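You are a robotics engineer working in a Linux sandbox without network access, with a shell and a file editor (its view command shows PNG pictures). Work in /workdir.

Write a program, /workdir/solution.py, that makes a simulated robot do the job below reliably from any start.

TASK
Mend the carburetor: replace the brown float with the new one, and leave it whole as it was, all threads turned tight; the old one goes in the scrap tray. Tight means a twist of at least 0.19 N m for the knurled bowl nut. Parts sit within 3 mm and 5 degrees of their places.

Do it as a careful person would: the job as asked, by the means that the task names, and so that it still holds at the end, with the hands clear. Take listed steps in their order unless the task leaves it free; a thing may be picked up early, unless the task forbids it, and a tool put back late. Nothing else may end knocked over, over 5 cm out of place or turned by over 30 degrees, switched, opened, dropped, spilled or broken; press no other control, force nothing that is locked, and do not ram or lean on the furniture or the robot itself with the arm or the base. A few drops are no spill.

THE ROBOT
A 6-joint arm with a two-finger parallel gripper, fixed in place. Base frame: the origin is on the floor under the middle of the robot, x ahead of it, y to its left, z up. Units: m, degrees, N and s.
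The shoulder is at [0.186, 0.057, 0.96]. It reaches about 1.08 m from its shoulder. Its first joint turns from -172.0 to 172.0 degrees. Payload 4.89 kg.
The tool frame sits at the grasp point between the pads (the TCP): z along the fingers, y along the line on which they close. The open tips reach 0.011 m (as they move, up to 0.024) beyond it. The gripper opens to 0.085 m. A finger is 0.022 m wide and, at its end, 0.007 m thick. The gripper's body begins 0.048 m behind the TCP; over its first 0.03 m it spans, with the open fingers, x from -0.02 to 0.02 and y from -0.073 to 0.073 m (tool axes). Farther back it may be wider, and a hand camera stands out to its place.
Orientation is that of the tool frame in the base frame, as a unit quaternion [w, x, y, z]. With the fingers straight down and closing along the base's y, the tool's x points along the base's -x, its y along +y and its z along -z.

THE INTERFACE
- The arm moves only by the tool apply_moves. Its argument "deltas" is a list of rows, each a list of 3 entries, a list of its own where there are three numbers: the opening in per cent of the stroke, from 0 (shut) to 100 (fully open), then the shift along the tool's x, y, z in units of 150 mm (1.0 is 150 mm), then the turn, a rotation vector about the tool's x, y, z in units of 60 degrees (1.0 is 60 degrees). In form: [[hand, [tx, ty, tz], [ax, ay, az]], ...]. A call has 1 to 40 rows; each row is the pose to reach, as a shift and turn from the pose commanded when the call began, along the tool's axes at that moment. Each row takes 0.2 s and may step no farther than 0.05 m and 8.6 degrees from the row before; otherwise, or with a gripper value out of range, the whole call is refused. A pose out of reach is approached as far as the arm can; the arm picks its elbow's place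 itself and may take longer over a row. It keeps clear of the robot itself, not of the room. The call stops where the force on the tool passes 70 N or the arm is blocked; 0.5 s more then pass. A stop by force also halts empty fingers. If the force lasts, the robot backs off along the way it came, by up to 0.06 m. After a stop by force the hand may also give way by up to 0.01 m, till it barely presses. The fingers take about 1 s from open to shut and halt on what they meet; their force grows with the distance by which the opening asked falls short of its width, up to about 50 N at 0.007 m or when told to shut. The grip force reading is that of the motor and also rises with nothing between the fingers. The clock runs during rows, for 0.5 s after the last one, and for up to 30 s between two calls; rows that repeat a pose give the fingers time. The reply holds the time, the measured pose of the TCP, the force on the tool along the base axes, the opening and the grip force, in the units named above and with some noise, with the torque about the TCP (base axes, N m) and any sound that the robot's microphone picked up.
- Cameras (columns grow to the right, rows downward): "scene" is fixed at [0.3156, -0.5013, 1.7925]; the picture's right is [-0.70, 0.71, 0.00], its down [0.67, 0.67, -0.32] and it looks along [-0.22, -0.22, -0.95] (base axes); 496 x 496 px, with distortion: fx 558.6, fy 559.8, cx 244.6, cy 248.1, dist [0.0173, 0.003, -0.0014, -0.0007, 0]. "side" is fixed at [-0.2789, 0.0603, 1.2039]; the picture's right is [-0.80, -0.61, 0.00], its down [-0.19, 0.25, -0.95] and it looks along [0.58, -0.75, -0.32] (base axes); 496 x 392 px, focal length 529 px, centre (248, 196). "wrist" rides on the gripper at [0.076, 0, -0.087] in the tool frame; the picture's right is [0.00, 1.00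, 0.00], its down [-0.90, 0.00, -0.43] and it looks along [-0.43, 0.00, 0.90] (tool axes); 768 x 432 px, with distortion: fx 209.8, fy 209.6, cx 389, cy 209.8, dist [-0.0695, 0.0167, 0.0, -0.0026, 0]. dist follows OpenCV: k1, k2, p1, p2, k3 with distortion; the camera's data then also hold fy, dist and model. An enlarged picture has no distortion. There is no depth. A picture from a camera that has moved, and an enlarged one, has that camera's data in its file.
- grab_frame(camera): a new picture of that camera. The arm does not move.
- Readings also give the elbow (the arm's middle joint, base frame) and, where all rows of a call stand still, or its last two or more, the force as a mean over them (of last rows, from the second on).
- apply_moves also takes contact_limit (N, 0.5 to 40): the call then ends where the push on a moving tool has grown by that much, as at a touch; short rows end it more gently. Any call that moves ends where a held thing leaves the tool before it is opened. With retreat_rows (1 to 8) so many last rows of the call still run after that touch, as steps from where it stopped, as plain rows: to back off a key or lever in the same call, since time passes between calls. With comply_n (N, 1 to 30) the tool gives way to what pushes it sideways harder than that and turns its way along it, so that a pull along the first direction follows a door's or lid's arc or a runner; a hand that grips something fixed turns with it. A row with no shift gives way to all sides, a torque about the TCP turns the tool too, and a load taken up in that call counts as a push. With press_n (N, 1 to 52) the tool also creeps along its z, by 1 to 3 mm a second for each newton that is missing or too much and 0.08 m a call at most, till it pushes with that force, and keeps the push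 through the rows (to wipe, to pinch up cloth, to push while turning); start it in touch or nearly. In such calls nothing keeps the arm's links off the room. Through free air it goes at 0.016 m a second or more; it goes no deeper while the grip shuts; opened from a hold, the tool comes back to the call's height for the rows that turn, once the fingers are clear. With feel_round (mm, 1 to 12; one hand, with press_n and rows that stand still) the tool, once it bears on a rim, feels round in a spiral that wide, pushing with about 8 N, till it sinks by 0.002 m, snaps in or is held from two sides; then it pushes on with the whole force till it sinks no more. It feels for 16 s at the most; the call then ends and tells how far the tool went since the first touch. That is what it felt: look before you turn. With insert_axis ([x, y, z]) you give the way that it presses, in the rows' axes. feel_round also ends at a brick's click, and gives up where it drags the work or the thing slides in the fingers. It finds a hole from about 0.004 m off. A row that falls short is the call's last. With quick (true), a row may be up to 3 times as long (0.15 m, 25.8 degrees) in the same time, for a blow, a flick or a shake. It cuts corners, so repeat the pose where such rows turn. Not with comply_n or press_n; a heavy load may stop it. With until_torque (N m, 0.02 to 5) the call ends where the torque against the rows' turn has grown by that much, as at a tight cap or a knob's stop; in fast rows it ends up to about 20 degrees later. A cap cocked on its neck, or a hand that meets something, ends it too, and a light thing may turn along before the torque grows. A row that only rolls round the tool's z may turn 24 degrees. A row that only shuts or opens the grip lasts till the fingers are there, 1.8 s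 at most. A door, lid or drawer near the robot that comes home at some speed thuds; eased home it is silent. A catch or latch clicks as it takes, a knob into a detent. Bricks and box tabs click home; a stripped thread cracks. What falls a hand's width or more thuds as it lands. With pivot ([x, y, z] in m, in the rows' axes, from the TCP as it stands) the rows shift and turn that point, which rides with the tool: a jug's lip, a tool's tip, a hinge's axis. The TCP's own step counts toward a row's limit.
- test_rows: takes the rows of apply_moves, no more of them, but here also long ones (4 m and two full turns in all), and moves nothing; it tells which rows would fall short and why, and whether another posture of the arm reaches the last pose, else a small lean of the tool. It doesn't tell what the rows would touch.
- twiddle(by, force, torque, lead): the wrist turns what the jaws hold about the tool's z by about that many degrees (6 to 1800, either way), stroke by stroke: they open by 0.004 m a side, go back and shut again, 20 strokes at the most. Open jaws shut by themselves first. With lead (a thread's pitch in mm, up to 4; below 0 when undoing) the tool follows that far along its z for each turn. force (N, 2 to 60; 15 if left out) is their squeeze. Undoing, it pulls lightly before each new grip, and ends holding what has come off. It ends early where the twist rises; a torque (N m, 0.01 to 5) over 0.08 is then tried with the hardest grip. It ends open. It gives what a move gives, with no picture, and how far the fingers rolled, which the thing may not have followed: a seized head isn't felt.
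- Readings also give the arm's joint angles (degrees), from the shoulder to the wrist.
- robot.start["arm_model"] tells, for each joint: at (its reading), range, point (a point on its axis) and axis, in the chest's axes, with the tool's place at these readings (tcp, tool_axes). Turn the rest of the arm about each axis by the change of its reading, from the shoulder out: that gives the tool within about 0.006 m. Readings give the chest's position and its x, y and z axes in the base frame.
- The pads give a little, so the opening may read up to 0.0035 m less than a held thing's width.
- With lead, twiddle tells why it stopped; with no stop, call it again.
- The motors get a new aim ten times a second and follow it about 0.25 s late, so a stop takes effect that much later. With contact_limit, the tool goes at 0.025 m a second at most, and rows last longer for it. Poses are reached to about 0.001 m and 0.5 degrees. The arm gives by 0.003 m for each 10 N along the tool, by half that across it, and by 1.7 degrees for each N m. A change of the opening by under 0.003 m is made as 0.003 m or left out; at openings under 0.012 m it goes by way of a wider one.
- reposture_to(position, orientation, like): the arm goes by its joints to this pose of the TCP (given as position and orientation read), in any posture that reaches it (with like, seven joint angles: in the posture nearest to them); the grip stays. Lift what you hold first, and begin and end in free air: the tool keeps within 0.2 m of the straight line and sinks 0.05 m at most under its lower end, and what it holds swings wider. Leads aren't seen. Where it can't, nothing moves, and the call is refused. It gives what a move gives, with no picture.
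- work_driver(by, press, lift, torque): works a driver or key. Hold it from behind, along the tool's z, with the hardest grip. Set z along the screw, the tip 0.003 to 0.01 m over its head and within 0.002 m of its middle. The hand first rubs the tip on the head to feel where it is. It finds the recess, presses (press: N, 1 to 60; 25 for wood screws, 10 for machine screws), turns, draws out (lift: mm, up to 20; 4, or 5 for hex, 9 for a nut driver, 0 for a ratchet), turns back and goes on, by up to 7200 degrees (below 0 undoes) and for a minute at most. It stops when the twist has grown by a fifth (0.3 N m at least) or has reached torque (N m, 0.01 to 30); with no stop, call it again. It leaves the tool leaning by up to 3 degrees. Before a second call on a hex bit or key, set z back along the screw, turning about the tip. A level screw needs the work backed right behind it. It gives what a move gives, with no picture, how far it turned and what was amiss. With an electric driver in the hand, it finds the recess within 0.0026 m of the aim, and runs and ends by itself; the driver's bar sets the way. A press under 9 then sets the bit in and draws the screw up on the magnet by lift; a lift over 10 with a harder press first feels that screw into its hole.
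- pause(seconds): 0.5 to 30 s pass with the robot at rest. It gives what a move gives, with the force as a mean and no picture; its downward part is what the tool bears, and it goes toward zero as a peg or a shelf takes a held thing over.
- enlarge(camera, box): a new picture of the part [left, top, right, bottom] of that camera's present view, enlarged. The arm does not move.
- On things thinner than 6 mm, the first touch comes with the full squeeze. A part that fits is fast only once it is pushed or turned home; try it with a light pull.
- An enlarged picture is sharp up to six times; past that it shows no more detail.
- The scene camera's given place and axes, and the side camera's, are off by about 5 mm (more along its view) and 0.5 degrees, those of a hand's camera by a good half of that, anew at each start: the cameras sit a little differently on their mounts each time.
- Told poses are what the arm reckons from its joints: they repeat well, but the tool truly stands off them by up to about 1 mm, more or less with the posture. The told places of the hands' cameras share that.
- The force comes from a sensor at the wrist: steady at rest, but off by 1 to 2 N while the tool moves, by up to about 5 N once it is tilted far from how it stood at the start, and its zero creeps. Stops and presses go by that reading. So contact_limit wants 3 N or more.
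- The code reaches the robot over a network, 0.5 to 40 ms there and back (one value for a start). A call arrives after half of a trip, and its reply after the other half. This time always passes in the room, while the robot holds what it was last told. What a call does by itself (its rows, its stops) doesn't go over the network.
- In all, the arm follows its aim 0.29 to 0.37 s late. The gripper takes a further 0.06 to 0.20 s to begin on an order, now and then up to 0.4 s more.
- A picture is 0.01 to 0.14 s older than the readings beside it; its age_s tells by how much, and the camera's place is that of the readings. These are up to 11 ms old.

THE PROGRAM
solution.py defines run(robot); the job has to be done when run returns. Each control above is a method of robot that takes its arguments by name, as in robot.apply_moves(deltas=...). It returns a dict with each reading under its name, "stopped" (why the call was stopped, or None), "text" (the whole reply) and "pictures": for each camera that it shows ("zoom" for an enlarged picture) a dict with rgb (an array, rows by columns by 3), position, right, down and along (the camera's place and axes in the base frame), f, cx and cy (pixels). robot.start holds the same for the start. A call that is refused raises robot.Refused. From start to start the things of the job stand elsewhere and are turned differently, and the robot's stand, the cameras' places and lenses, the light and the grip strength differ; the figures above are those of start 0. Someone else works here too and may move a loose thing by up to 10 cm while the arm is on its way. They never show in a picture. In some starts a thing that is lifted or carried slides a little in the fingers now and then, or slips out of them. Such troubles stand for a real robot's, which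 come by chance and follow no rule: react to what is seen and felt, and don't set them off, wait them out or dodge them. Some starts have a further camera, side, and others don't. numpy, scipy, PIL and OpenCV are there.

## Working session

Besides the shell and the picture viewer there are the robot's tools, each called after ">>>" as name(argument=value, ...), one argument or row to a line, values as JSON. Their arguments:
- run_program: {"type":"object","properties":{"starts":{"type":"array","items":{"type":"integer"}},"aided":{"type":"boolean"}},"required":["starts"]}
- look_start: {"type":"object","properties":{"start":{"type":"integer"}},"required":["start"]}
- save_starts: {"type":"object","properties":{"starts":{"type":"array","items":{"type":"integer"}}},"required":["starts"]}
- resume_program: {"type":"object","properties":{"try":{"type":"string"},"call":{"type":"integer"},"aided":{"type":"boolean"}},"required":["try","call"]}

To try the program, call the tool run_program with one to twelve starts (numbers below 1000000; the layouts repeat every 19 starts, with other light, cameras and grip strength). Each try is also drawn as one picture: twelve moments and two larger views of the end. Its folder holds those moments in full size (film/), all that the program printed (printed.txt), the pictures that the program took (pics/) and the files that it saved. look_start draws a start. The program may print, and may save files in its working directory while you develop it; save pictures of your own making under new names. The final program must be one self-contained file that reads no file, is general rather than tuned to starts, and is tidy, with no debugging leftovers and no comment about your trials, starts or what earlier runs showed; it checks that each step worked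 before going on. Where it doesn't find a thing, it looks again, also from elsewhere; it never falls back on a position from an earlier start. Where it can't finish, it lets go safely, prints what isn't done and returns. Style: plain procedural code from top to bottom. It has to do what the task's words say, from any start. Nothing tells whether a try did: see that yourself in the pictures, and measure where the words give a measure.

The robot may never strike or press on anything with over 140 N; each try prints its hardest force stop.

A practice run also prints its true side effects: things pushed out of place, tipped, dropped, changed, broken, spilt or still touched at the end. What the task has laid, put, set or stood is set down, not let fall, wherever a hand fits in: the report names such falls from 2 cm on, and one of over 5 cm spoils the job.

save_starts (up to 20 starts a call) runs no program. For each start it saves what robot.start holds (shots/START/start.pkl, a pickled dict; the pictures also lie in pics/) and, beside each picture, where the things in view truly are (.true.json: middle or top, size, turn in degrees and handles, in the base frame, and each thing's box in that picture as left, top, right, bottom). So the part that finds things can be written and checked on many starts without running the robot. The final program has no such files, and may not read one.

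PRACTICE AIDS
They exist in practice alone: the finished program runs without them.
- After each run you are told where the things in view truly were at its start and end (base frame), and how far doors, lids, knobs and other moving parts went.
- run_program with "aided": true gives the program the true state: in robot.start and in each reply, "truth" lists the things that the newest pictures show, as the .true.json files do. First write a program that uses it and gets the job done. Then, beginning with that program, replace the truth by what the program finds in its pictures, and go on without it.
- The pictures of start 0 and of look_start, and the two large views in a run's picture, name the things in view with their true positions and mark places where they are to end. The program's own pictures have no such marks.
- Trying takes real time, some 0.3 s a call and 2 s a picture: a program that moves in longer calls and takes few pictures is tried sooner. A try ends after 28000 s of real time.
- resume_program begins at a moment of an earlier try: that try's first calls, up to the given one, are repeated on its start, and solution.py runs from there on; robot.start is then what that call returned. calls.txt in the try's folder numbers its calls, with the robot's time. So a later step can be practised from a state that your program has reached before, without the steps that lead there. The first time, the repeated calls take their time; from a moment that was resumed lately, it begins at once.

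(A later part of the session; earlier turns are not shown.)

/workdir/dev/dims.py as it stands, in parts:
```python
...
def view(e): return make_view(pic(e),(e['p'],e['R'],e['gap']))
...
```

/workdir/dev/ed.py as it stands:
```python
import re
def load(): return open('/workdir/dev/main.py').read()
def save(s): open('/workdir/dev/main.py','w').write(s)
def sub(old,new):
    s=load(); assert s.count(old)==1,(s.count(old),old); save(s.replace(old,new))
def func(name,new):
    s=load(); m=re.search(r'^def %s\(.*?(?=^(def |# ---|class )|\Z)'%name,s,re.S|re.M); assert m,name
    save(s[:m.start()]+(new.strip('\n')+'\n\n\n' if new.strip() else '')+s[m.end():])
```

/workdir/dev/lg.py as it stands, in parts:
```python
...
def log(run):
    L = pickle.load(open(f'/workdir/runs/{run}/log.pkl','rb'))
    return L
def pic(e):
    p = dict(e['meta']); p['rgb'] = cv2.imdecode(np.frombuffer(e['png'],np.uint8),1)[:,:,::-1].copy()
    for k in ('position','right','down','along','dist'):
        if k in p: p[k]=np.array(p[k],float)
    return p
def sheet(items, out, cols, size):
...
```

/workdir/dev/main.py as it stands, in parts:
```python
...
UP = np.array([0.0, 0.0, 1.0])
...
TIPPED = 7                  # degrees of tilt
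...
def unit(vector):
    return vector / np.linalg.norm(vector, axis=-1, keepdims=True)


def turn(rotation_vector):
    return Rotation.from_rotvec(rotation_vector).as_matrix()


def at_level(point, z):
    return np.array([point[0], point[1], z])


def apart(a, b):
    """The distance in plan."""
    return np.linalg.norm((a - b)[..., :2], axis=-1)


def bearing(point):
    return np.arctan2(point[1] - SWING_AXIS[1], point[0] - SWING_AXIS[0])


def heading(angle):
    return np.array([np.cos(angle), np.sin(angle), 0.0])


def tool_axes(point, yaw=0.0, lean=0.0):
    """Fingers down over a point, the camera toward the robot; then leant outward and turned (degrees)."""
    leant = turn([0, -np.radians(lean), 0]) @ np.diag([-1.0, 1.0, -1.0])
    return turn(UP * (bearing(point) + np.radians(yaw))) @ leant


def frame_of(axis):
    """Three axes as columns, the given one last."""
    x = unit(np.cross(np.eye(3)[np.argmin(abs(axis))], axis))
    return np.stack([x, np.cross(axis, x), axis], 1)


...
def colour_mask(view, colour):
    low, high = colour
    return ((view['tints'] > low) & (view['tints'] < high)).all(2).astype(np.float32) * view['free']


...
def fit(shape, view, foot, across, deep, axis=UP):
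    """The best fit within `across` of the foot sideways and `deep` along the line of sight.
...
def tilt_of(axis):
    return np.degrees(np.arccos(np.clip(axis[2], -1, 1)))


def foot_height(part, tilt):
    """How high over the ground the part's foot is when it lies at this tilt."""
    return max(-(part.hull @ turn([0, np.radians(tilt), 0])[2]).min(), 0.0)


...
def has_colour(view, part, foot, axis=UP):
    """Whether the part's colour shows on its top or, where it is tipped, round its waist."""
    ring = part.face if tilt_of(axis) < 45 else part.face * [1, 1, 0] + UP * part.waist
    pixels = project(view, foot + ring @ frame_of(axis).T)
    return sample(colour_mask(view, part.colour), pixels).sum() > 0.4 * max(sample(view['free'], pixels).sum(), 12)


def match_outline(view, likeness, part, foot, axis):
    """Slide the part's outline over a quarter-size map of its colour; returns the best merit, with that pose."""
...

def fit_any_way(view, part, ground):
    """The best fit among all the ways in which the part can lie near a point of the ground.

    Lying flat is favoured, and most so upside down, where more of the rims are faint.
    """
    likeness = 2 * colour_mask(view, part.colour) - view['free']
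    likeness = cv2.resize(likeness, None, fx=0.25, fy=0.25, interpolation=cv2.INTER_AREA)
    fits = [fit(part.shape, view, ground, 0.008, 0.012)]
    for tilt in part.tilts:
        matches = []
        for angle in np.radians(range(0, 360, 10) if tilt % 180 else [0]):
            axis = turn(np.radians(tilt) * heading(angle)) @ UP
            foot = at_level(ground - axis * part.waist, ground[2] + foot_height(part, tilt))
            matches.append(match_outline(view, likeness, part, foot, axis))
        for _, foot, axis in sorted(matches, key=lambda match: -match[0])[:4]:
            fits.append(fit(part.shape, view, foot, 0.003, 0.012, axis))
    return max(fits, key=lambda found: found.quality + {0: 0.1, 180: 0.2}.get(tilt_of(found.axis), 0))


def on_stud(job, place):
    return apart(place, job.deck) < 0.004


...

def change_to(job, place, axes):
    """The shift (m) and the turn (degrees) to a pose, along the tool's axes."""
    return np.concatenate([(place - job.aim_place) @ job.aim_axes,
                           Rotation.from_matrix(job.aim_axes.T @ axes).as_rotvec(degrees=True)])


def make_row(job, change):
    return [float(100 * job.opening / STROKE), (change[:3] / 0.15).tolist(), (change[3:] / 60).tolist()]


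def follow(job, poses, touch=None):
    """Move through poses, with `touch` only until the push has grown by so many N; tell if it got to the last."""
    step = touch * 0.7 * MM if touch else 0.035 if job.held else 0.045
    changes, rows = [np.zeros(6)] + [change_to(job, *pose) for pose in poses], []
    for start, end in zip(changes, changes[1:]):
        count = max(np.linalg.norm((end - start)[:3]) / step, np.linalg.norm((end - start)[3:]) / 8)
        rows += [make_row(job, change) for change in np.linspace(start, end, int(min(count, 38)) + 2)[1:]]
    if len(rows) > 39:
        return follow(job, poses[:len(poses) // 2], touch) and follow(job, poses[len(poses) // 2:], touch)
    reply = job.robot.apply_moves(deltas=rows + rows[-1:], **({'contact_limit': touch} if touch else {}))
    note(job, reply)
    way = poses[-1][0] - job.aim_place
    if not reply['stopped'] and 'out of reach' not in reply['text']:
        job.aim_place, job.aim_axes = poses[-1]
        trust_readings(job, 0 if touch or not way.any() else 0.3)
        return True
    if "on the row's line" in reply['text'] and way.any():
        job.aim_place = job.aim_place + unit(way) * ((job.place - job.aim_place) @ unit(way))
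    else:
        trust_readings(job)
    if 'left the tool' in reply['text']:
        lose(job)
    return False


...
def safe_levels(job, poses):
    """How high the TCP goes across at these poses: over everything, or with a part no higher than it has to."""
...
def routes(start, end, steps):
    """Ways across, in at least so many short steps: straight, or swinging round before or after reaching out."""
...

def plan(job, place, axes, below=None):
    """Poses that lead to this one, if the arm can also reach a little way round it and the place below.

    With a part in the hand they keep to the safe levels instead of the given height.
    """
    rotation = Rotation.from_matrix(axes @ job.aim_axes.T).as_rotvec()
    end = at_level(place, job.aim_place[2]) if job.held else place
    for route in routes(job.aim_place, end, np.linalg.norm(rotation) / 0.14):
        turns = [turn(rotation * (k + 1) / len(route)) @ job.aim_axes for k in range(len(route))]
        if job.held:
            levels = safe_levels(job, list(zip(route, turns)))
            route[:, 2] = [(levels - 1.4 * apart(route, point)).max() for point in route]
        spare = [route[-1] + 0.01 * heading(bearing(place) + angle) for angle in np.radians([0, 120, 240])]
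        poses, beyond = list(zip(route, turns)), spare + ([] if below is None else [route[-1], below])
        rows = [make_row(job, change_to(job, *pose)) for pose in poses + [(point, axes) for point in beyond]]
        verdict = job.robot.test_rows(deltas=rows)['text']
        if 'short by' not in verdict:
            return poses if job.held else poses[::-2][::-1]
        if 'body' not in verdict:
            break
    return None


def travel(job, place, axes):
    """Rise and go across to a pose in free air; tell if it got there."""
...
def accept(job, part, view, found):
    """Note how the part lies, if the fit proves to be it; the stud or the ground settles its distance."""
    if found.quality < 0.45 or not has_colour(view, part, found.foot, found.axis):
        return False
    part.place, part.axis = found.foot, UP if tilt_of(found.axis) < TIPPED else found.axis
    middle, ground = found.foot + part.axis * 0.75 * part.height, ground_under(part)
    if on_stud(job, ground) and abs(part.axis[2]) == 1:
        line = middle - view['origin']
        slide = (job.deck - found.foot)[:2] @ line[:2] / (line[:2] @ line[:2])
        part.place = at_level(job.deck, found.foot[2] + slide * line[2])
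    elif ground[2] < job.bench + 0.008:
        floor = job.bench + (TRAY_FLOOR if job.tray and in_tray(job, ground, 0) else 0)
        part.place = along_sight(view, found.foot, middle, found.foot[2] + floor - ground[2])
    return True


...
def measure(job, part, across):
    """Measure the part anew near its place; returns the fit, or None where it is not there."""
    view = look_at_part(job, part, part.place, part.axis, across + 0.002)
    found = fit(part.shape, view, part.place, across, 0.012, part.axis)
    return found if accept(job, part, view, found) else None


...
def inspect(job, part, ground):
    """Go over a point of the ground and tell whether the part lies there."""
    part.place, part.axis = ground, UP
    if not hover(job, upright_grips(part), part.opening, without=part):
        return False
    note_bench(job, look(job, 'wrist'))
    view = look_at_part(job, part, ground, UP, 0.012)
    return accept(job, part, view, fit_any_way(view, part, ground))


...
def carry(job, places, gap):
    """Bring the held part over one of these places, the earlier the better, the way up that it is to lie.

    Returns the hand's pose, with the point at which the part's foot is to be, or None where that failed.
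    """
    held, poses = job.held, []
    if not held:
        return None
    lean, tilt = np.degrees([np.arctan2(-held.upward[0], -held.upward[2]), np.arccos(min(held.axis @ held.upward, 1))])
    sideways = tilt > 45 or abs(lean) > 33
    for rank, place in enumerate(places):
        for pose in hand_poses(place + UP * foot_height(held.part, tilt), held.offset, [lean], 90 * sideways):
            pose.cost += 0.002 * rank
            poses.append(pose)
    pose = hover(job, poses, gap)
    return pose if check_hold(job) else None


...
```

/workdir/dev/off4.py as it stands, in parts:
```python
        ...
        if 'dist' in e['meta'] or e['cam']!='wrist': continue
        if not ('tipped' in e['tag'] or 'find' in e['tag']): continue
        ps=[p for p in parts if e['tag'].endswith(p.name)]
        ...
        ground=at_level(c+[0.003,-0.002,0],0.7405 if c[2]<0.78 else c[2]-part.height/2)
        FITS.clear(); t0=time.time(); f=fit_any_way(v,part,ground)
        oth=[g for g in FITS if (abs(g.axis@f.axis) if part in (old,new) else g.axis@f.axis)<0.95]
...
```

```bash
cd /workdir && grep -h "< hover" runs/019*/out.txt | grep -v "lean 0 then 0" | cut -c1-140 | sed 's/  */ /g'; sed -n '/^\[171 /,/^\[250 /p' runs/019_start6/out.txt | grep -v "test_rows every\|> \|enlarge\|grab" | cut -c1-230 | head -90; python - <<'E'
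import sys; sys.path.insert(0,'dev')
from lg import *
items=[]
for run,ns in (('019_start6',(203,213,224,283)),('019_start3',(143,254,280,307)),('019_start9',(164,))):
    for i,e in enumerate(log(run)):
        if int(e['tag'].split()[0]) in ns: items.append((pic(e)['rgb'],f"{run[4:]} {i} "+e['tag']))
sheet(items,'/tmp/m1.png',3,620)
E
```

```text
[118 333.0] < hover lean 30 then 30 yaw -45 cost 15.9 point [655.3, -70.0, 751.0]
[140 376.3] < hover lean 36 then -53 yaw -96 cost 4.7 point [645.1, -160.5, 752.9]
[151 396.4] < hover lean -40 then 40 yaw 85 cost 5.9 point [645.1, -160.9, 752.9]
[159 412.1] < hover lean 40 then 40 yaw 75 cost 20.3 point [655.1, -69.8, 741.7]
[176 435.9] < hover lean 30 then 30 yaw 0 cost 15.0 point [753.7, 59.6, 761.7]
[208 492.2] < hover lean 30 then 30 yaw -90 cost 16.8 point [883.4, -27.6, 753.6]
[251 566.6] < hover lean 36 then -54 yaw -91 cost 1.8 point [604.3, -5.5, 760.6]
[262 588.2] < hover lean -36 then 54 yaw 89 cost 11.0 point [604.6, -5.2, 760.6]
[270 604.2] < hover lean 54 then 54 yaw 90 cost 27.0 point [652.1, -150.8, 740.6]
[287 626.9] < hover lean 30 then 30 yaw -45 cost 15.9 point [655.3, -69.3, 751.0]
[123 351.3] < hover lean 30 then 30 yaw -45 cost 15.9 point [-19.6, -706.3, 750.7]
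[147 387.8] < hover lean -6 then -6 yaw 0 cost 3.0 point [-97.7, -701.9, 747.7]
[156 402.1] < hover lean 30 then 30 yaw 15 cost 15.3 point [109.5, -773.7, 761.4]
[178 442.2] < hover lean 32 then -48 yaw -21 cost 1.4 point [-52.3, -725.6, 760.7]
[186 458.7] < hover lean -48 then -48 yaw 90 cost 24.0 point [109.3, -776.9, 770.2]
[201 473.4] < hover lean -12 then -12 yaw -75 cost 7.5 point [91.5, -778.1, 758.4]
[210 490.1] < hover lean -55 then 37 yaw 90 cost 1.8 point [97.0, -778.9, 766.3]
[221 513.5] < hover lean 37 then -55 yaw -90 cost 1.8 point [96.8, -778.8, 766.2]
[232 538.0] < hover lean -32 then 48 yaw -89 cost 5.9 point [100.7, -777.4, 766.6]
[240 553.6] < hover lean 48 then 48 yaw -60 cost 24.6 point [-19.7, -704.9, 744.9]
[258 579.0] < hover lean 30 then 30 yaw -30 cost 15.6 point [90.1, -856.7, 753.3]
[280 619.9] < hover lean 36 then -54 yaw -92 cost 1.8 point [123.6, -782.8, 760.3]
[291 641.5] < hover lean -32 then 48 yaw -92 cost 5.9 point [123.6, -782.8, 760.3]
[299 658.6] < hover lean 48 then 48 yaw -90 cost 24.0 point [43.3, -647.9, 743.5]
[360 678.1] < hover lean -12 then -12 yaw -15 cost 6.3 point [-124.5, -693.8, 747.7]
[371 684.3] < hover lean 30 then 30 yaw -75 cost 16.5 point [-124.7, -694.3, 750.7]
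[118 351.5] < hover lean 30 then 30 yaw -30 cost 15.6 point [764.5, -280.2, 750.0]
[140 393.8] < hover lean 32 then -48 yaw 100 cost 5.2 point [697.3, -244.7, 752.0]
[151 414.2] < hover lean -32 then 48 yaw -81 cost 7.9 point [697.4, -245.3, 751.9]
[159 431.8] < hover lean 48 then 48 yaw -90 cost 26.0 point [715.6, -115.2, 741.0]
[176 458.0] < hover lean 30 then 30 yaw -45 cost 15.9 point [749.0, -361.2, 760.7]
[202 504.3] < hover lean 30 then 30 yaw -30 cost 15.6 point [753.6, -193.8, 752.6]
[229 552.5] < hover lean 30 then 30 yaw -60 cost 16.2 point [715.8, -115.7, 750.0]
[272 631.1] < hover lean 36 then -55 yaw 92 cost 4.5 point [715.0, -142.5, 752.0]
[283 651.5] < hover lean -48 then 32 yaw -88 cost 5.0 point [715.1, -142.7, 751.9]
[291 668.2] < hover lean 32 then 32 yaw 0 cost 16.0 point [805.6, -40.2, 740.8]
[119 356.4] < hover lean 30 then 30 yaw -30 cost 15.6 point [704.3, -68.7, 750.3]
[141 399.1] < hover lean -48 then 32 yaw 17 cost 6.3 point [654.3, -17.1, 744.5]
[149 415.6] < hover lean 32 then 32 yaw -90 cost 16.0 point [704.7, 77.2, 754.5]
[161 433.6] < hover lean 36 then -55 yaw 92 cost 4.5 point [705.2, 70.0, 752.2]
[172 454.4] < hover lean -48 then 32 yaw -89 cost 5.0 point [705.3, 69.9, 752.2]
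[180 471.9] < hover lean 32 then 32 yaw -75 cost 17.5 point [677.7, -57.8, 740.9]
[197 495.7] < hover lean 30 then 30 yaw -45 cost 15.9 point [702.1, -144.2, 761.0]
[219 540.5] < hover lean -54 then 36 yaw -10 cost 0.2 point [707.1, 112.8, 760.4]
[227 557.8] < hover lean 36 then 36 yaw 90 cost 18.0 point [710.7, -135.8, 766.4]
[259 618.0] < hover lean -54 then 36 yaw -89 cost 1.8 point [645.5, 1.6, 766.4]
[267 635.7] < hover lean 36 then 36 yaw 90 cost 18.0 point [662.7, -138.8, 740.0]
[284 662.6] < hover lean 30 then 30 yaw 0 cost 15.0 point [791.1, 64.4, 752.9]
[306 705.8] < hover lean -54 then 36 yaw 91 cost 1.8 point [710.9, 57.9, 759.9]
[314 723.4] < hover lean 36 then 36 yaw -60 cost 18.6 point [803.7, 53.2, 739.8]
[331 745.9] < hover lean 30 then 30 yaw 60 cost 16.2 point [677.4, -57.2, 750.3]
[353 789.0] < hover lean -40 then 40 yaw -79 cost 5.7 point [720.7, 92.0, 752.2]
[361 805.4] < hover lean 40 then 40 yaw -90 cost 20.0 point [665.7, -45.8, 741.1]
[171 434.4] KEY dropped float bowl [-0.053, -0.726, 0.758] 180
[172 435.6]     apply_moves {} 2 position: [-0.0192, -0.7045, 0.9105]; wrist_force: [-1.4, -0.2, -0.1]; mean force: [-1.13, -0.1, 0.05]; moment: [0.03, -0.2, -0.03]; finger_gap: 0.0663; gripper_force: 0.0
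[174 436.7]         apply_moves {} 2 position: [-0.0192, -0.7045, 0.9105]; wrist_force: [-1.2, -0.3, 0.1]; moment: [0.04, -0.17, -0.03]; finger_gap: 0.0663; gripper_force: 0.1
[174 436.7]       < hover  lean 0 then 0 yaw 0 cost 0.0 point [-19.7, -704.9, 758.4]
[176 436.7]       < accept float bowl True q 0.80 tilt 180 head -90 true ([-53.0, -726.0, 758.0], 180, True) place [-52.3, -725.6, 776.6] free-place [-0.1, -0.1, -0.3] ERR [0.7, 0.4, 0.4]
[176 436.7]     < inspect float bowl True 
[176 436.7]   < find float bowl  
[178 442.2]       apply_moves {} 6 position: [-0.0495, -0.7202, 0.9104]; wrist_force: [0.4, 0.6, -0.4]; moment: [-0.11, 0.07, 0.02]; finger_gap: 0.0663; gripper_force: 0.0
[178 442.2]     < hover  lean 32 then -48 yaw -21 cost 1.4 point [-52.3, -725.6, 760.7]
[179 447.2]     apply_moves {'contact_limit': 8} 20 position: [-0.0491, -0.72, 0.8055]; wrist_force: [0.5, 0.4, 0.3]; moment: [-0.04, 0.08, 0.01]; finger_gap: 0.0663; gripper_force: 0.1
[180 450.6]     apply_moves {'contact_limit': 4} 14 position: [-0.0494, -0.7202, 0.7704]; wrist_force: [-0.7, -0.1, -0.6]; moment: [-0.05, -0.06, 0.07]; finger_gap: 0.0663; gripper_force: 0.2
[181 450.6]       fit q 0.82 [-52.4, -725.4, 776.3]
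[181 450.6]       < accept float bowl True q 0.82 tilt 180 head -90 true ([-53.0, -726.0, 758.0], 180, True) place [-52.1, -724.9, 776.6] free-place [-0.3, -0.5, -0.3] ERR [0.9, 1.1, 0.4]
[181 450.6]     < measure float bowl  
[182 452.4]     apply_moves {} 2 position: [-0.0494, -0.7201, 0.7704]; wrist_force: [-0.6, 0.0, -0.8]; mean force: [-0.4, -0.27, -0.68]; moment: [-0.07, -0.05, 0.07]; finger_gap: 0.0507; gripper_force: 21.1
[183 452.4]       fit q 0.78 [-52.5, -725.5, 776.3]
[183 452.4]       < accept float bowl True q 0.78 tilt 180 head -90 true ([-53.0, -726.0, 758.0], 180, True) place [-52.2, -724.9, 776.6] free-place [-0.4, -0.6, -0.3] ERR [0.8, 1.1, 0.4]
[183 452.4]     < measure float bowl  
[183 452.4]   < take float bowl True float bowl q 0.78 offset [-8.0, 0.0, -2.3] HELDERR ([0.8, 1.1, 0.4], 180)
[184 454.1]       apply_moves {} 3 position: [-0.0493, -0.72, 0.8131]; wrist_force: [-1.2, -0.3, -1.3]; moment: [-0.02, -0.12, 0.06]; finger_gap: 0.0507; gripper_force: 20.9
[186 458.7]       apply_moves {} 19 position: [0.1025, -0.7771, 0.8177]; wrist_force: [-2.4, -1.6, 0.4]; moment: [0.11, -0.38, -0.15]; finger_gap: 0.0507; gripper_force: 21.0
[186 458.7]     < hover  lean -48 then -48 yaw 90 cost 24.0 point [109.3, -776.9, 770.2]
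[187 458.7]       fit q 0.79 [109.8, -776.3, 811.7]
[187 458.7]     < check_hold True float bowl q 0.79 offset [-8.9, 0.4, -2.1] HELDERR ([1.1, 0.6, 0.3], 100)
[188 460.0]       apply_moves {} 2 position: [0.1018, -0.7779, 0.8174]; wrist_force: [-1.6, -1.5, -0.4]; moment: [0.11, -0.21, -0.15]; finger_gap: 0.0507; gripper_force: 20.7
[189 461.4]       apply_moves {'contact_limit': 8} 4 position: [0.1025, -0.7773, 0.8016]; wrist_force: [-2.1, -2.2, -0.1]; moment: [0.19, -0.31, -0.19]; finger_gap: 0.0507; gripper_force: 21.4
[190 464.3]       apply_moves {'contact_limit': 4} 14 position: [0.1021, -0.7775, 0.7756]; wrist_force: [-0.7, -1.9, 0.9]; moment: [0.14, -0.19, -0.17]; finger_gap: 0.0507; gripper_force: 20.9; stopped in row 12: the force on the 
[191 465.7]       apply_moves {} 2 position: [0.1021, -0.7775, 0.7756]; wrist_force: [-0.8, -1.7, 0.7]; mean force: [-1.11, -1.87, 0.63]; moment: [0.12, -0.14, -0.15]; finger_gap: 0.066; gripper_force: 0.0
[191 465.7]     < set_down True 
[191 465.7]   < park True 
[192 467.1]     apply_moves {} 4 position: [0.102, -0.7771, 0.9099]; wrist_force: [-1.2, -2.1, 0.8]; moment: [0.18, -0.23, -0.23]; finger_gap: 0.066; gripper_force: 0.0
[193 468.2]     apply_moves {} 2 position: [0.102, -0.7772, 0.9098]; wrist_force: [-1.6, -2.1, 0.8]; mean force: [-1.43, -1.81, 0.88]; moment: [0.18, -0.27, -0.23]; finger_gap: 0.066; gripper_force: 0.0
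[194 468.2]         test_rows would fall short: row 10, 11, 12, 13, 14, 15, 16, 17, 18, 19, 20, 21, 22, 23, 24, 25, 26, 27, 28 (row 10: joint 6 at its end (1 is at the shoulder); s
[195 468.2]         test_rows would fall short: row 10, 11, 12, 13, 14, 15, 16, 17, 18, 19, 20, 21, 22, 23, 24, 25, 26, 27, 28 (row 10: joint 6 at its end (1 is at the shoulder); s
[196 468.2]         test_rows would fall short: row 10, 11, 12, 13, 14, 15, 16, 17, 18, 19, 20, 21, 22, 23, 24, 25, 26, 27, 28 (row 10: joint 6 at its end (1 is at the shoulder); s
[197 468.2]         test_rows would fall short: row 10, 11, 12, 13, 14, 15, 16, 17, 18, 19, 20, 21, 22, 23, 24, 25, 26, 27, 28 (row 10: joint 6 at its end (1 is at the shoulder); s
[198 468.2]         test_rows would fall short: row 10, 11, 12, 13, 14, 15, 16, 17, 18, 19, 20, 21, 22, 23, 24, 25, 26, 27, 28 (row 10: joint 6 at its end (1 is at the shoulder); s
[199 468.2]         test_rows would fall short: row 11, 12, 13, 14, 15, 16, 17, 18, 19, 20, 21, 22, 23, 24, 25, 26, 27, 28 (row 11: joint 6 at its end (1 is at the shoulder); short
[201 473.4]         apply_moves {} 22 position: [0.0888, -0.7786, 0.9101]; wrist_force: [0.0, 0.1, 0.0]; moment: [-0.03, -0.01, -0.01]; finger_gap: 0.066; gripper_force: 0.1
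[201 473.4]       < hover  lean -12 then -12 yaw -75 cost 7.5 point [91.5, -778.1, 758.4]
[203 473.4]       KEY MISSED float bowl inspect float bowl q 0.31 tilt 90 head -178 true ([98.0, -778.0, 766.0], 90, True)
[203 473.4]       < accept float bowl False q 0.31 tilt 90 head -178 true ([98.0, -778.0, 766.0], 90, True) at [96.0, -777.2, 758.4]
[203 473.4]     < inspect float bowl False 
[206 481.0]         apply_moves {} 9 position: [0.1005, -0.7769, 0.9102]; wrist_force: [-0.8, 0.4, 0.3]; moment: [-0.07, -0.12, 0.01]; finger_gap: 0.066; gripper_force: 0.1
[206 481.0]       < hover  lean 0 then 0 yaw -15 cost 0.3 point [100.3, -776.9, 758.4]
[208 481.0]       < accept float bowl True q 0.46 tilt 92 head 3 true ([98.0, -778.0, 766.0], 90, True) place [81.2, -779.6, 766.8] free-place [-0.5, -3.3, -10.0] ERR [1.4, -0.8, 0.3]
[208 481.0]     < inspect float bowl True 
[208 481.0]   < find float bowl  
[210 490.1]       apply_moves {} 16 position: [0.1069, -0.7778, 0.9107]; wrist_force: [-2.2, -2.9, 1.1]; moment: [0.2, -0.32, -0.3]; finger_gap: 0.066; gripper_force: 0.1
[210 490.1]     < hover  lean -55 then 37 yaw 90 cost 1.8 point [97.0, -778.9, 766.3]
[211 495.1]     apply_moves {'contact_limit': 8} 20 position: [0.1071, -0.7786, 0.8083]; wrist_force: [-1.3, -2.3, 0.3]; moment: [0.16, -0.15, -0.24]; finger_gap: 0.066; gripper_force: 0.0
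[212 498.5]     apply_moves {'contact_limit': 4} 14 position: [0.1069, -0.7786, 0.7731]; wrist_force: [-1.7, -3.1, 1.0]; moment: [0.22, -0.28, -0.3]; finger_gap: 0.066; gripper_force: 0.0
[213 498.5]       fit q 0.34 [82.2, -778.1, 757.4]
[213 498.5]       KEY MISSED float bowl measure float bowl q 0.34 tilt 92 head 3 true ([98.0, -778.0, 766.0], 90, True)
[213 498.5]       < accept float bowl False q 0.34 tilt 92 head 3 true ([98.0, -778.0, 766.0], 90, True) at [100.3, -777.1, 756.7]
[213 498.5]     < measure float bowl  
[213 498.5]   KEY not taken float bowl 0.066
[213 498.5]   < take float bowl False 
[214 500.6]     apply_moves {} 5 position: [0.107, -0.7784, 0.9098]; wrist_force: [-1.6, -2.8, 1.0]; moment: [0.17, -0.27, -0.31]; finger_gap: 0.066; gripper_force: 0.0
[215 501.6]     apply_moves {} 2 position: [0.107, -0.7783, 0.9099]; wrist_force: [-1.5, -2.8, 1.1]; mean force: [-1.51, -2.55, 0.97]; moment: [0.18, -0.26, -0.3]; finger_gap: 0.066; gripper_force: 0.1
[217 505.5]         apply_moves {} 16 position: [0.0998, -0.7785, 0.9109]; wrist_force: [-0.6, -0.2, 0.4]; moment: [0.01, -0.1, 0.0]; finger_gap: 0.066; gripper_force: 0.1
[217 505.5]       < hover  lean 0 then 0 yaw -15 cost 0.3 point [99.4, -778.8, 758.4]
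[219 505.5]       < accept float bowl True q 0.48 tilt 92 head 2 true ([98.0, -778.0, 766.0], 90, True) place [81.0, -779.5, 766.8] free-place [-0.4, -3.1, -9.7] ERR [1.2, -0.7, 0.2]
[219 505.5]     < inspect float bowl True 
[219 505.5]   < find float bowl  
[221 513.5]       apply_moves {} 12 position: [0.1043, -0.7787, 0.9094]; wrist_force: [-2.4, -0.9, 0.0]; moment: [0.08, -0.29, -0.06]; finger_gap: 0.066; gripper_force: 0.1
[221 513.5]     < hover  lean 37 then -55 yaw -90 cost 1.8 point [96.8, -778.8, 766.2]
[222 518.3]     apply_moves {'contact_limit': 8} 19 position: [0.104, -0.7783, 0.8113]; wrist_force: [-1.1, -1.7, 0.9]; moment: [0.18, -0.22, -0.14]; finger_gap: 0.066; gripper_force: 0.0
[223 521.7]     apply_moves {'contact_limit': 4} 14 position: [0.1041, -0.7785, 0.7758]; wrist_force: [-1.5, -1.8, 1.2]; moment: [0.18, -0.27, -0.11]; finger_gap: 0.066; gripper_force: 0.0
[224 521.7]       fit q 0.36 [92.5, -777.7, 767.4]
[224 521.7]       KEY MISSED float bowl measure float bowl q 0.36 tilt 90 head 4 true ([98.0, -778.0, 766.0], 90, True)
[224 521.7]       < accept float bowl False q 0.36 tilt 90 head 4 true ([98.0, -778.0, 766.0], 90, True) at [110.7, -776.6, 767.5]
[224 521.7]     < measure float bowl  
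[224 521.7]   KEY not taken float bowl 0.066
[224 521.7]   < take float bowl False 
[225 523.6]     apply_moves {} 4 position: [0.104, -0.7785, 0.9101]; wrist_force: [-1.5, -1.9, 0.5]; moment: [0.2, -0.24, -0.14]; finger_gap: 0.066; gripper_force: 0.1
[226 524.6]     apply_moves {} 2 position: [0.1041, -0.7786, 0.9098]; wrist_force: [-1.7, -2.1, 0.9]; mean force: [-1.66, -2.13, 0.66]; moment: [0.23, -0.29, -0.16]; finger_gap: 0.066; gripper_force: 0.1
[228 529.2]         apply_moves {} 19 position: [0.0989, -0.7787, 0.9102]; wrist_force: [-0.6, -0.4, -0.4]; moment: [0.06, -0.08, 0.0]; finger_gap: 0.066; gripper_force: 0.1
[228 529.2]       < hover  lean 0 then 0 yaw 0 cost 0.0 point [99.2, -778.7, 758.4]
[230 529.2]       < accept float bowl True q 0.51 tilt 91 head -176 true ([98.0, -778.0, 766.0], 90, True) place [116.5, -776.3, 766.8] free-place [-0.0, -0.1, -0.4] ERR [0.4, 0.5, 0.6]
[230 529.2]     < inspect float bowl True 
[230 529.2]   < find float bowl  
[232 538.0]       apply_moves {} 13 position: [0.0943, -0.7775, 0.9098]; wrist_force: [0.8, 1.3, -0.4]; moment: [-0.15, 0.11, -0.08]; finger_gap: 0.066; gripper_force: 0.1
[232 538.0]     < hover  lean -32 then 48 yaw -89 cost 5.9 point [100.7, -777.4, 766.6]
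[233 542.8]     apply_moves {'contact_limit': 8} 19 position: [0.0944, -0.7777, 0.8115]; wrist_force: [1.2, 0.8, 0.3]; moment: [-0.09, 0.2, -0.05]; finger_gap: 0.066; gripper_force: 0.0
[234 546.2]     apply_moves {'contact_limit': 4} 14 position: [0.0942, -0.7779, 0.7765]; wrist_force: [0.4, 1.1, 0.7]; moment: [-0.12, 0.14, -0.07]; finger_gap: 0.066; gripper_force: 0.1
[235 546.2]       fit q 0.85 [115.7, -775.9, 765.4]
[235 546.2]       < accept float bowl True q 0.85 tilt 90 head -176 true ([98.0, -778.0, 766.0], 90, True) place [115.9, -775.9, 766.8] free-place [-0.3, 0.0, -1.3] ERR [-0.2, 0.8, 0.7]
[235 546.2]     < measure float bowl  
[236 548.6]     apply_moves {} 2 position: [0.0942, -0.7779, 0.7764]; wrist_force: [0.7, 1.2, 0.7]; mean force: [0.63, 1.13, 0.71]; moment: [-0.1, 0.16, -0.06]; finger_gap: 0.0507; gripper_force: 22.0
```

View /tmp/m1.png

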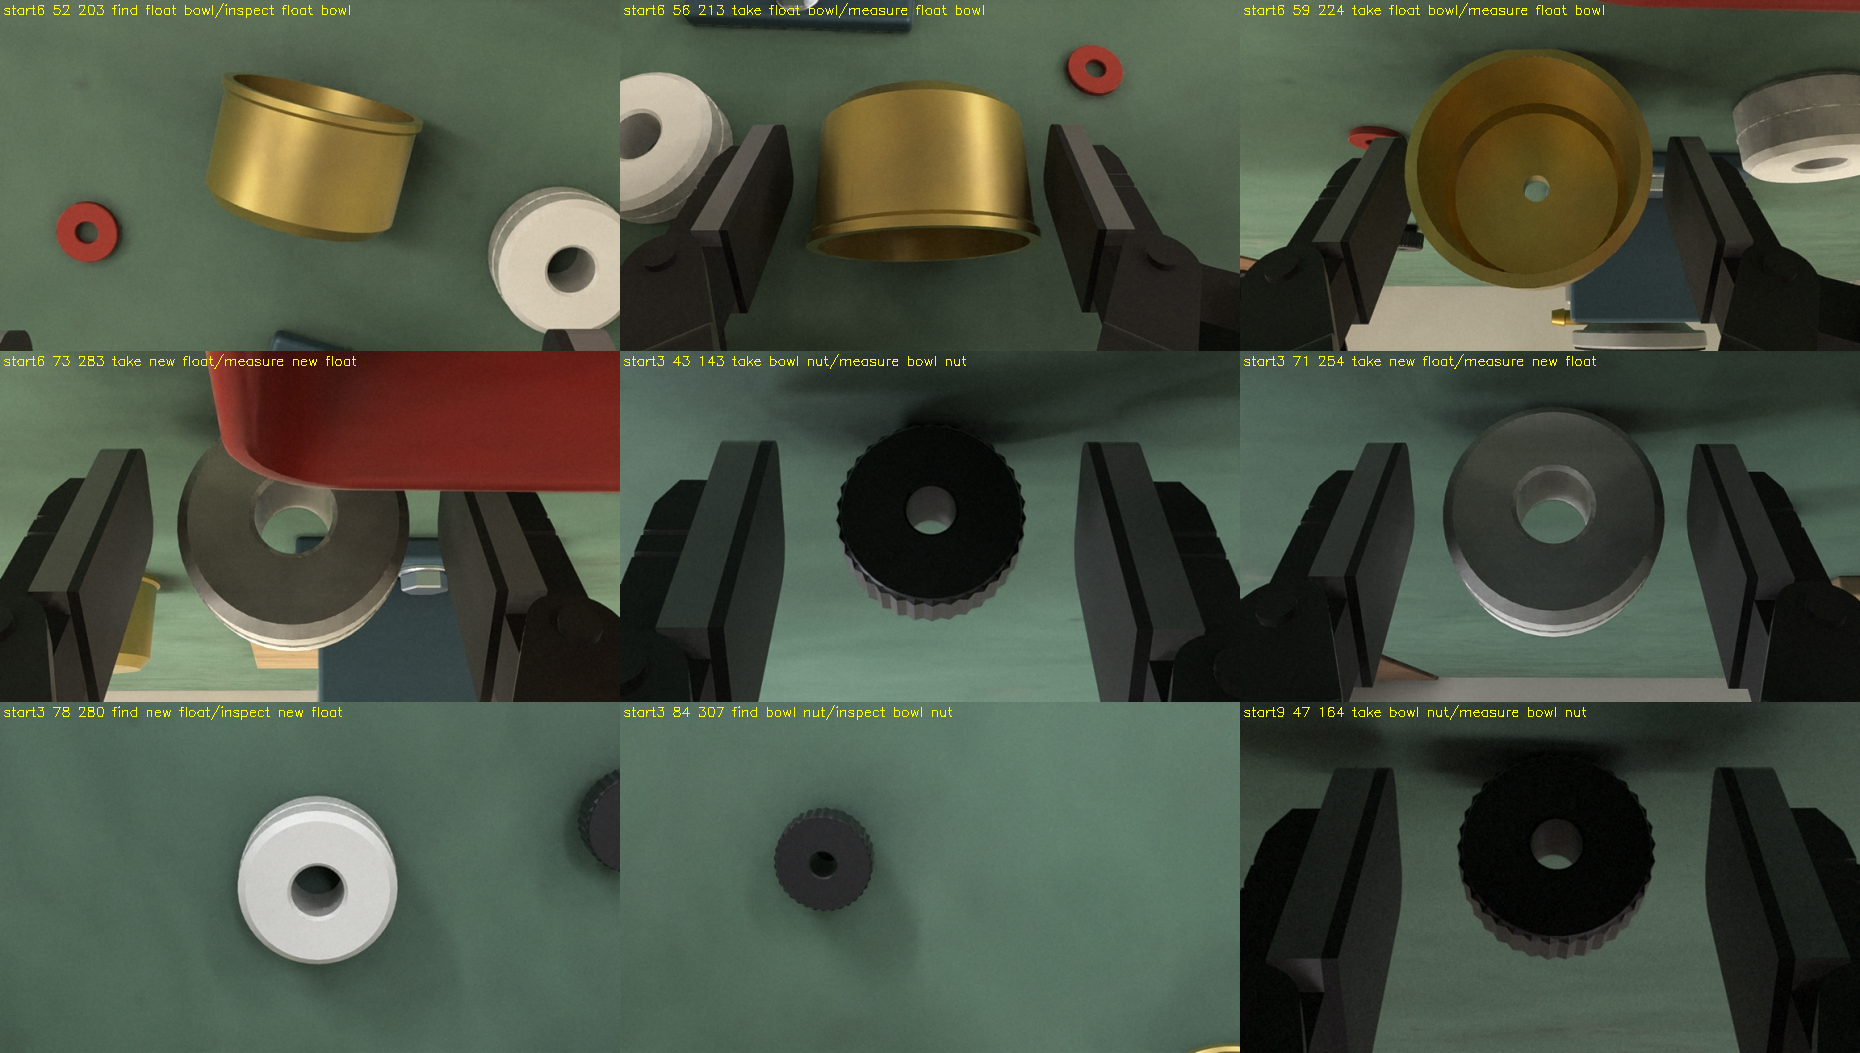

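```bash
cd /workdir && python - <<'E'
import sys; sys.path.insert(0,'dev')
from ed import *
sub('''def frame_of(axis):''','''def lean_of(upward):
    """The hand's lean at which this direction of the tool frame points up."""
    return np.degrees(np.arctan2(-upward[0], -upward[2]))


def yaw_and_lean(point, axes):
    yaw = np.degrees(np.arctan2(-axes[0, 1], axes[1, 1]) - bearing(point))
    return np.array([(yaw + 180) % 360 - 180, lean_of(UP @ axes)])


def frame_of(axis):''')
func('change_to','''
def changes_along(job, poses):
    """The shifts (m) and the turns (degrees, running on past half a turn) to these poses, along the tool's axes."""
    changes = [np.zeros(6)]
    for place, axes in poses:
        rotation = Rotation.from_matrix(job.aim_axes.T @ axes).as_rotvec(degrees=True)
        if np.linalg.norm(rotation - changes[-1][3:]) > 200:
            rotation = rotation - 360 * unit(rotation)
        changes.append(np.concatenate([(place - job.aim_place) @ job.aim_axes, rotation]))
    return changes
''')
sub("changes, rows = [np.zeros(6)] + [change_to(job, *pose) for pose in poses], []","changes, rows = changes_along(job, poses), []")
func('plan','''
def plan(job, place, axes, below=None):
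    """Poses that lead to this one, if the arm can also reach a little way round it and the place below.

    With a part in the hand they keep to the safe levels instead of the given height.
    """
    first, last = yaw_and_lean(job.aim_place, job.aim_axes), yaw_and_lean(place, axes)
    end = at_level(place, job.aim_place[2]) if job.held else place
    for route in routes(job.aim_place, end, np.linalg.norm(last - first) / 8):
        angles = np.linspace(first, last, len(route) + 1)[1:]
        turns = [tool_axes(point, yaw, lean) for point, (yaw, lean) in zip(route, angles)]
        if job.held:
            levels = safe_levels(job, list(zip(route, turns)))
            route[:, 2] = [(levels - 1.4 * apart(route, point)).max() for point in route]
        spare = [route[-1] + 0.01 * heading(bearing(place) + angle) for angle in np.radians([0, 120, 240])]
        poses, beyond = list(zip(route, turns)), spare + ([] if below is None else [route[-1], below])
        changes = changes_along(job, poses + [(point, axes) for point in beyond])
        verdict = job.robot.test_rows(deltas=[make_row(job, change) for change in changes[1:]])['text']
        if 'short by' not in verdict:
            return poses if job.held else poses[::-2][::-1]
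        if 'body' not in verdict:
            break
    return None
''')
sub("    lean, tilt = np.degrees([np.arctan2(-held.upward[0], -held.upward[2]), np.arccos(min(held.axis @ held.upward, 1))])\n",
    "    lean, tilt = lean_of(held.upward), np.degrees(np.arccos(np.clip(held.axis @ held.upward, -1, 1)))\n")
sub('''    """Note how the part lies, if the fit proves to be it; the stud or the ground settles its distance."""
    if found.quality < 0.45 or not has_colour(view, part, found.foot, found.axis):
''','''    """Note how the part lies, if the fit is a good one; the stud or the ground settles its distance."""
    if found.quality < 0.45:
''')
sub('''    return found if accept(job, part, view, found) else None
''','''    coloured = tilt_of(part.axis) > TIPPED or has_colour(view, part, found.foot)
    return found if coloured and accept(job, part, view, found) else None
''')
sub('''    return accept(job, part, view, fit_any_way(view, part, ground))
''','''    found = fit_any_way(view, part, ground)
    return has_colour(view, part, found.foot, found.axis) and accept(job, part, view, found)
''')
func('fit_any_way','''
def fit_any_way(view, part, ground):
    """The best fit among all the ways in which the part can lie near a point of the ground.

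    Lying flat is favoured, and most so upside down, where more of the rims are faint.
    """
    likeness = 2 * colour_mask(view, part.colour) - view['free']
    likeness = cv2.resize(likeness, None, fx=0.25, fy=0.25, interpolation=cv2.INTER_AREA)
    fits = [fit(part.shape, view, ground, 0.008, 0.012)]
    for tilt in part.tilts:
        matches = []
        for angle in np.radians(np.arange(0, 360, 7.5) if tilt % 180 else [0]):
            axis = turn(np.radians(tilt) * heading(angle)) @ UP
            foot = at_level(ground - axis * part.waist, ground[2] + foot_height(part, tilt))
            matches.append(match_outline(view, likeness, part, foot, axis))
        for quarter in np.array_split(range(len(matches)), min(len(matches), 4)):
            _, foot, axis = max((matches[k] for k in quarter), key=lambda match: match[0])
            fits.append(fit(part.shape, view, foot, 0.003, 0.012, axis))
    fits += [fit(part.shape, view, found.foot, 0.003, 0.012, found.axis)
             for found in sorted(fits, key=lambda found: -found.quality)[:4]]
    return max(fits, key=lambda found: found.quality + {0: 0.1, 180: 0.2}.get(tilt_of(found.axis), 0))
''')
E
sed -i "s/if not ('tipped' in e\['tag'\] or 'find' in e\['tag'\]): continue/if not ('tipped' in e['tag'] or 'find' in e['tag']) or not e['truth']: continue/" dev/off4.py
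python dev/off4.py bowl 019_start6 019_start9 018_start9 018_start13 018_start3 > /tmp/a.txt & python dev/off4.py " float" 019_start6 019_start9 019_start3 018_start9 018_start13 > /tmp/b.txt; wait; cat /tmp/a.txt /tmp/b.txt | grep -v " 0 -> 0 q 0.[789]"
```

```text
   019_start6 47 float bowl z 0.758 180 -> 180 q 0.81 True [0.7 0.3 0.1] | next 17 q 0.29  3.9s
   019_start6 52 float bowl z 0.766 90 -> 90 q 0.83 True [-0.5  0.  -1.2] | next 91 q 0.24  5.0s
   019_start6 55 float bowl z 0.766 90 -> 93 q 0.53 True [  0.8  -7.7 -18.2] | next 88 q 0.43  5.6s
   019_start6 58 float bowl z 0.766 90 -> 92 q 0.59 True [  0.7  -9.5 -22.6] | next 89 q 0.39  5.1s
   019_start6 61 float bowl z 0.766 90 -> 90 q 0.78 True [ 0.1 -0.3 -1.3] | next 92 q 0.40  4.1s
   019_start9 41 bowl nut z 0.747 180 -> 180 q 0.78 True [-1.  -0.1  1.4] | next 0 q 0.68  1.8s
   019_start9 46 bowl nut z 0.753 90 -> 89 q 0.77 True [-0.   0.4 -1.1] | next 46 q 0.48  1.5s
   019_start9 49 bowl nut z 0.753 90 -> 91 q 0.71 True [-0.   0.7 -1. ] | next 19 q 0.47  2.4s
   019_start9 60 float bowl z 0.758 180 -> 180 q 0.82 True [-0.7 -0.1 -0.5] | next 17 q 0.38  3.9s
   019_start9 65 float bowl z 0.765 90 -> 90 q 0.80 True [-0.1 -0.1 -0.8] | next 88 q 0.34  5.0s
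   019_start9 70 float bowl z 0.766 90 -> 90 q 0.84 True [-0.4 -0.3 -1.3] | next 90 q 0.40  5.4s
   019_start9 92 bowl nut z 0.753 90 -> 89 q 0.75 True [ 0.1  0.4 -1.4] | next 89 q 0.61  1.0s
   018_start9 48 bowl nut z 0.747 180 -> 180 q 0.77 True [-0.4  0.6  1.6] | next 0 q 0.66  2.4s
   018_start9 50 bowl nut z 0.747 180 -> 180 q 0.79 True [-0.3  0.6  1.4] | next 0 q 0.67  2.5s
   018_start9 52 bowl nut z 0.747 180 -> 180 q 0.76 True [-0.1  0.9  1. ] | next 13 q 0.66  2.2s
   018_start9 58 float bowl z 0.766 90 -> 90 q 0.81 True [ 0.8 -0.2 -1.5] | next 90 q 0.43  4.9s
   018_start9 60 float bowl z 0.766 90 -> 90 q 0.82 True [ 0.6  0.3 -1.5] | next 90 q 0.44  5.1s
   018_start9 62 float bowl z 0.766 90 -> 90 q 0.73 True [ 0.3 -0.5 -1.4] | next 89 q 0.40  5.9s
XX 018_start13 52 float bowl z 0.766 90 -> 180 q 0.12 True [  5.   -4.2 -21.3] | next 93 q 0.31  4.1s
   018_start13 54 float bowl z 0.766 90 -> 90 q 0.80 True [ 1.4 -0.1 -0.4] | next 89 q 0.48  5.6s
   018_start13 56 float bowl z 0.766 90 -> 90 q 0.83 True [ 0.4 -1.1  0.3] | next 90 q 0.42  4.7s
XX 018_start3 50 bowl nut z 0.753 90 -> 180 q 0.39 True [ 1.7 -4.7  3. ] | next 87 q 0.54  2.3s
XX 018_start3 52 bowl nut z 0.753 90 -> 180 q 0.37 True [  3.4   3.3 -16.5] | next 89 q 0.55  2.2s
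   018_start3 54 bowl nut z 0.753 90 -> 91 q 0.65 True [ 0.4 -0.2  0.4] | next 49 q 0.54  1.6s
   018_start3 60 float bowl z 0.758 180 -> 180 q 0.79 True [0.1 0.2 0.5] | next 19 q 0.39  4.8s
   018_start3 62 float bowl z 0.758 180 -> 180 q 0.79 True [-0.2  0.3  0.6] | next 19 q 0.39  4.5s
   018_start3 64 float bowl z 0.758 180 -> 180 q 0.77 True [-0.1  0.   0.5] | next 15 q 0.33  4.1s
   019_start6 72 new float z 0.760 90 -> 90 q 0.91 True [0.6 0.5 1.4] | next 62 q 0.21  3.4s
   019_start6 75 new float z 0.760 90 -> 90 q 0.77 True [0.4 0.4 1.2] | next 13 q 0.22  3.4s
   019_start9 81 new float z 0.760 90 -> 90 q 0.81 True [-0.5 -0.   1.1] | next 61 q 0.21  2.1s
   019_start3 65 new float z 0.760 90 -> 90 q 0.87 True [0.5 0.6 0.7] | next 62 q 0.35  3.8s
   019_start3 70 new float z 0.760 90 -> 90 q 0.88 True [0.3 0.5 0.5] | next 58 q 0.34  3.4s
   019_start3 73 new float z 0.760 90 -> 90 q 0.77 True [0.4 1.  1.3] | next 60 q 0.21  3.4s
   018_start9 68 brown float z 0.760 90 -> 90 q 0.77 True [ 0.4  0.4 -1.1] | next 62 q 0.27  3.1s
   018_start9 70 brown float z 0.760 90 -> 90 q 0.87 True [ 0.2  0.8 -0.9] | next 57 q 0.40  2.4s
   018_start9 72 brown float z 0.760 90 -> 88 q 0.62 True [ 0.4 -1.3 -3.5] | next 59 q 0.30  3.1s
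   018_start9 78 new float z 0.750 180 -> 0 q 0.81 True [ 0.1  0.3 -0.2] | next 34 q 0.38  2.3s
   018_start9 80 new float z 0.750 180 -> 0 q 0.83 True [-0.3  0.7 -0.1] | next 35 q 0.35  2.3s
   018_start9 82 new float z 0.750 180 -> 0 q 0.80 True [-0.3  0.5 -0.3] | next 29 q 0.33  2.4s
   018_start9 84 new float z 0.750 180 -> 0 q 0.80 True [-0.1  0.4 -0.4] | next 35 q 0.40  2.4s
   018_start9 88 new float z 0.760 90 -> 90 q 0.83 True [-0.2  0.5  0.3] | next 60 q 0.26  2.7s
   018_start9 90 new float z 0.760 90 -> 90 q 0.72 True [-0.4  0.5  0.1] | next 17 q 0.23  3.0s
   018_start9 92 new float z 0.760 90 -> 90 q 0.84 True [-0.1  0.5 -0. ] | next 58 q 0.38  3.4s
   018_start13 62 brown float z 0.760 90 -> 90 q 0.92 True [ 0.1 -1.9  0.6] | next 60 q 0.37  2.3s
   018_start13 64 brown float z 0.760 90 -> 90 q 0.88 True [ 0.6 -0.7  0.3] | next 15 q 0.25  3.2s
   018_start13 66 brown float z 0.760 90 -> 90 q 0.93 True [-0.7 -1.3  1.5] | next 14 q 0.22  3.1s
   018_start13 72 new float z 0.760 90 -> 91 q 0.88 True [-0.2 -0.6  3. ] | next 15 q 0.18  2.5s
   018_start13 74 new float z 0.760 90 -> 90 q 0.85 True [ 0.3 -0.8  2. ] | next 60 q 0.36  2.4s
   018_start13 76 new float z 0.760 90 -> 90 q 0.87 True [-0.3 -0.6  1.9] | next 57 q 0.37  3.1s
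```

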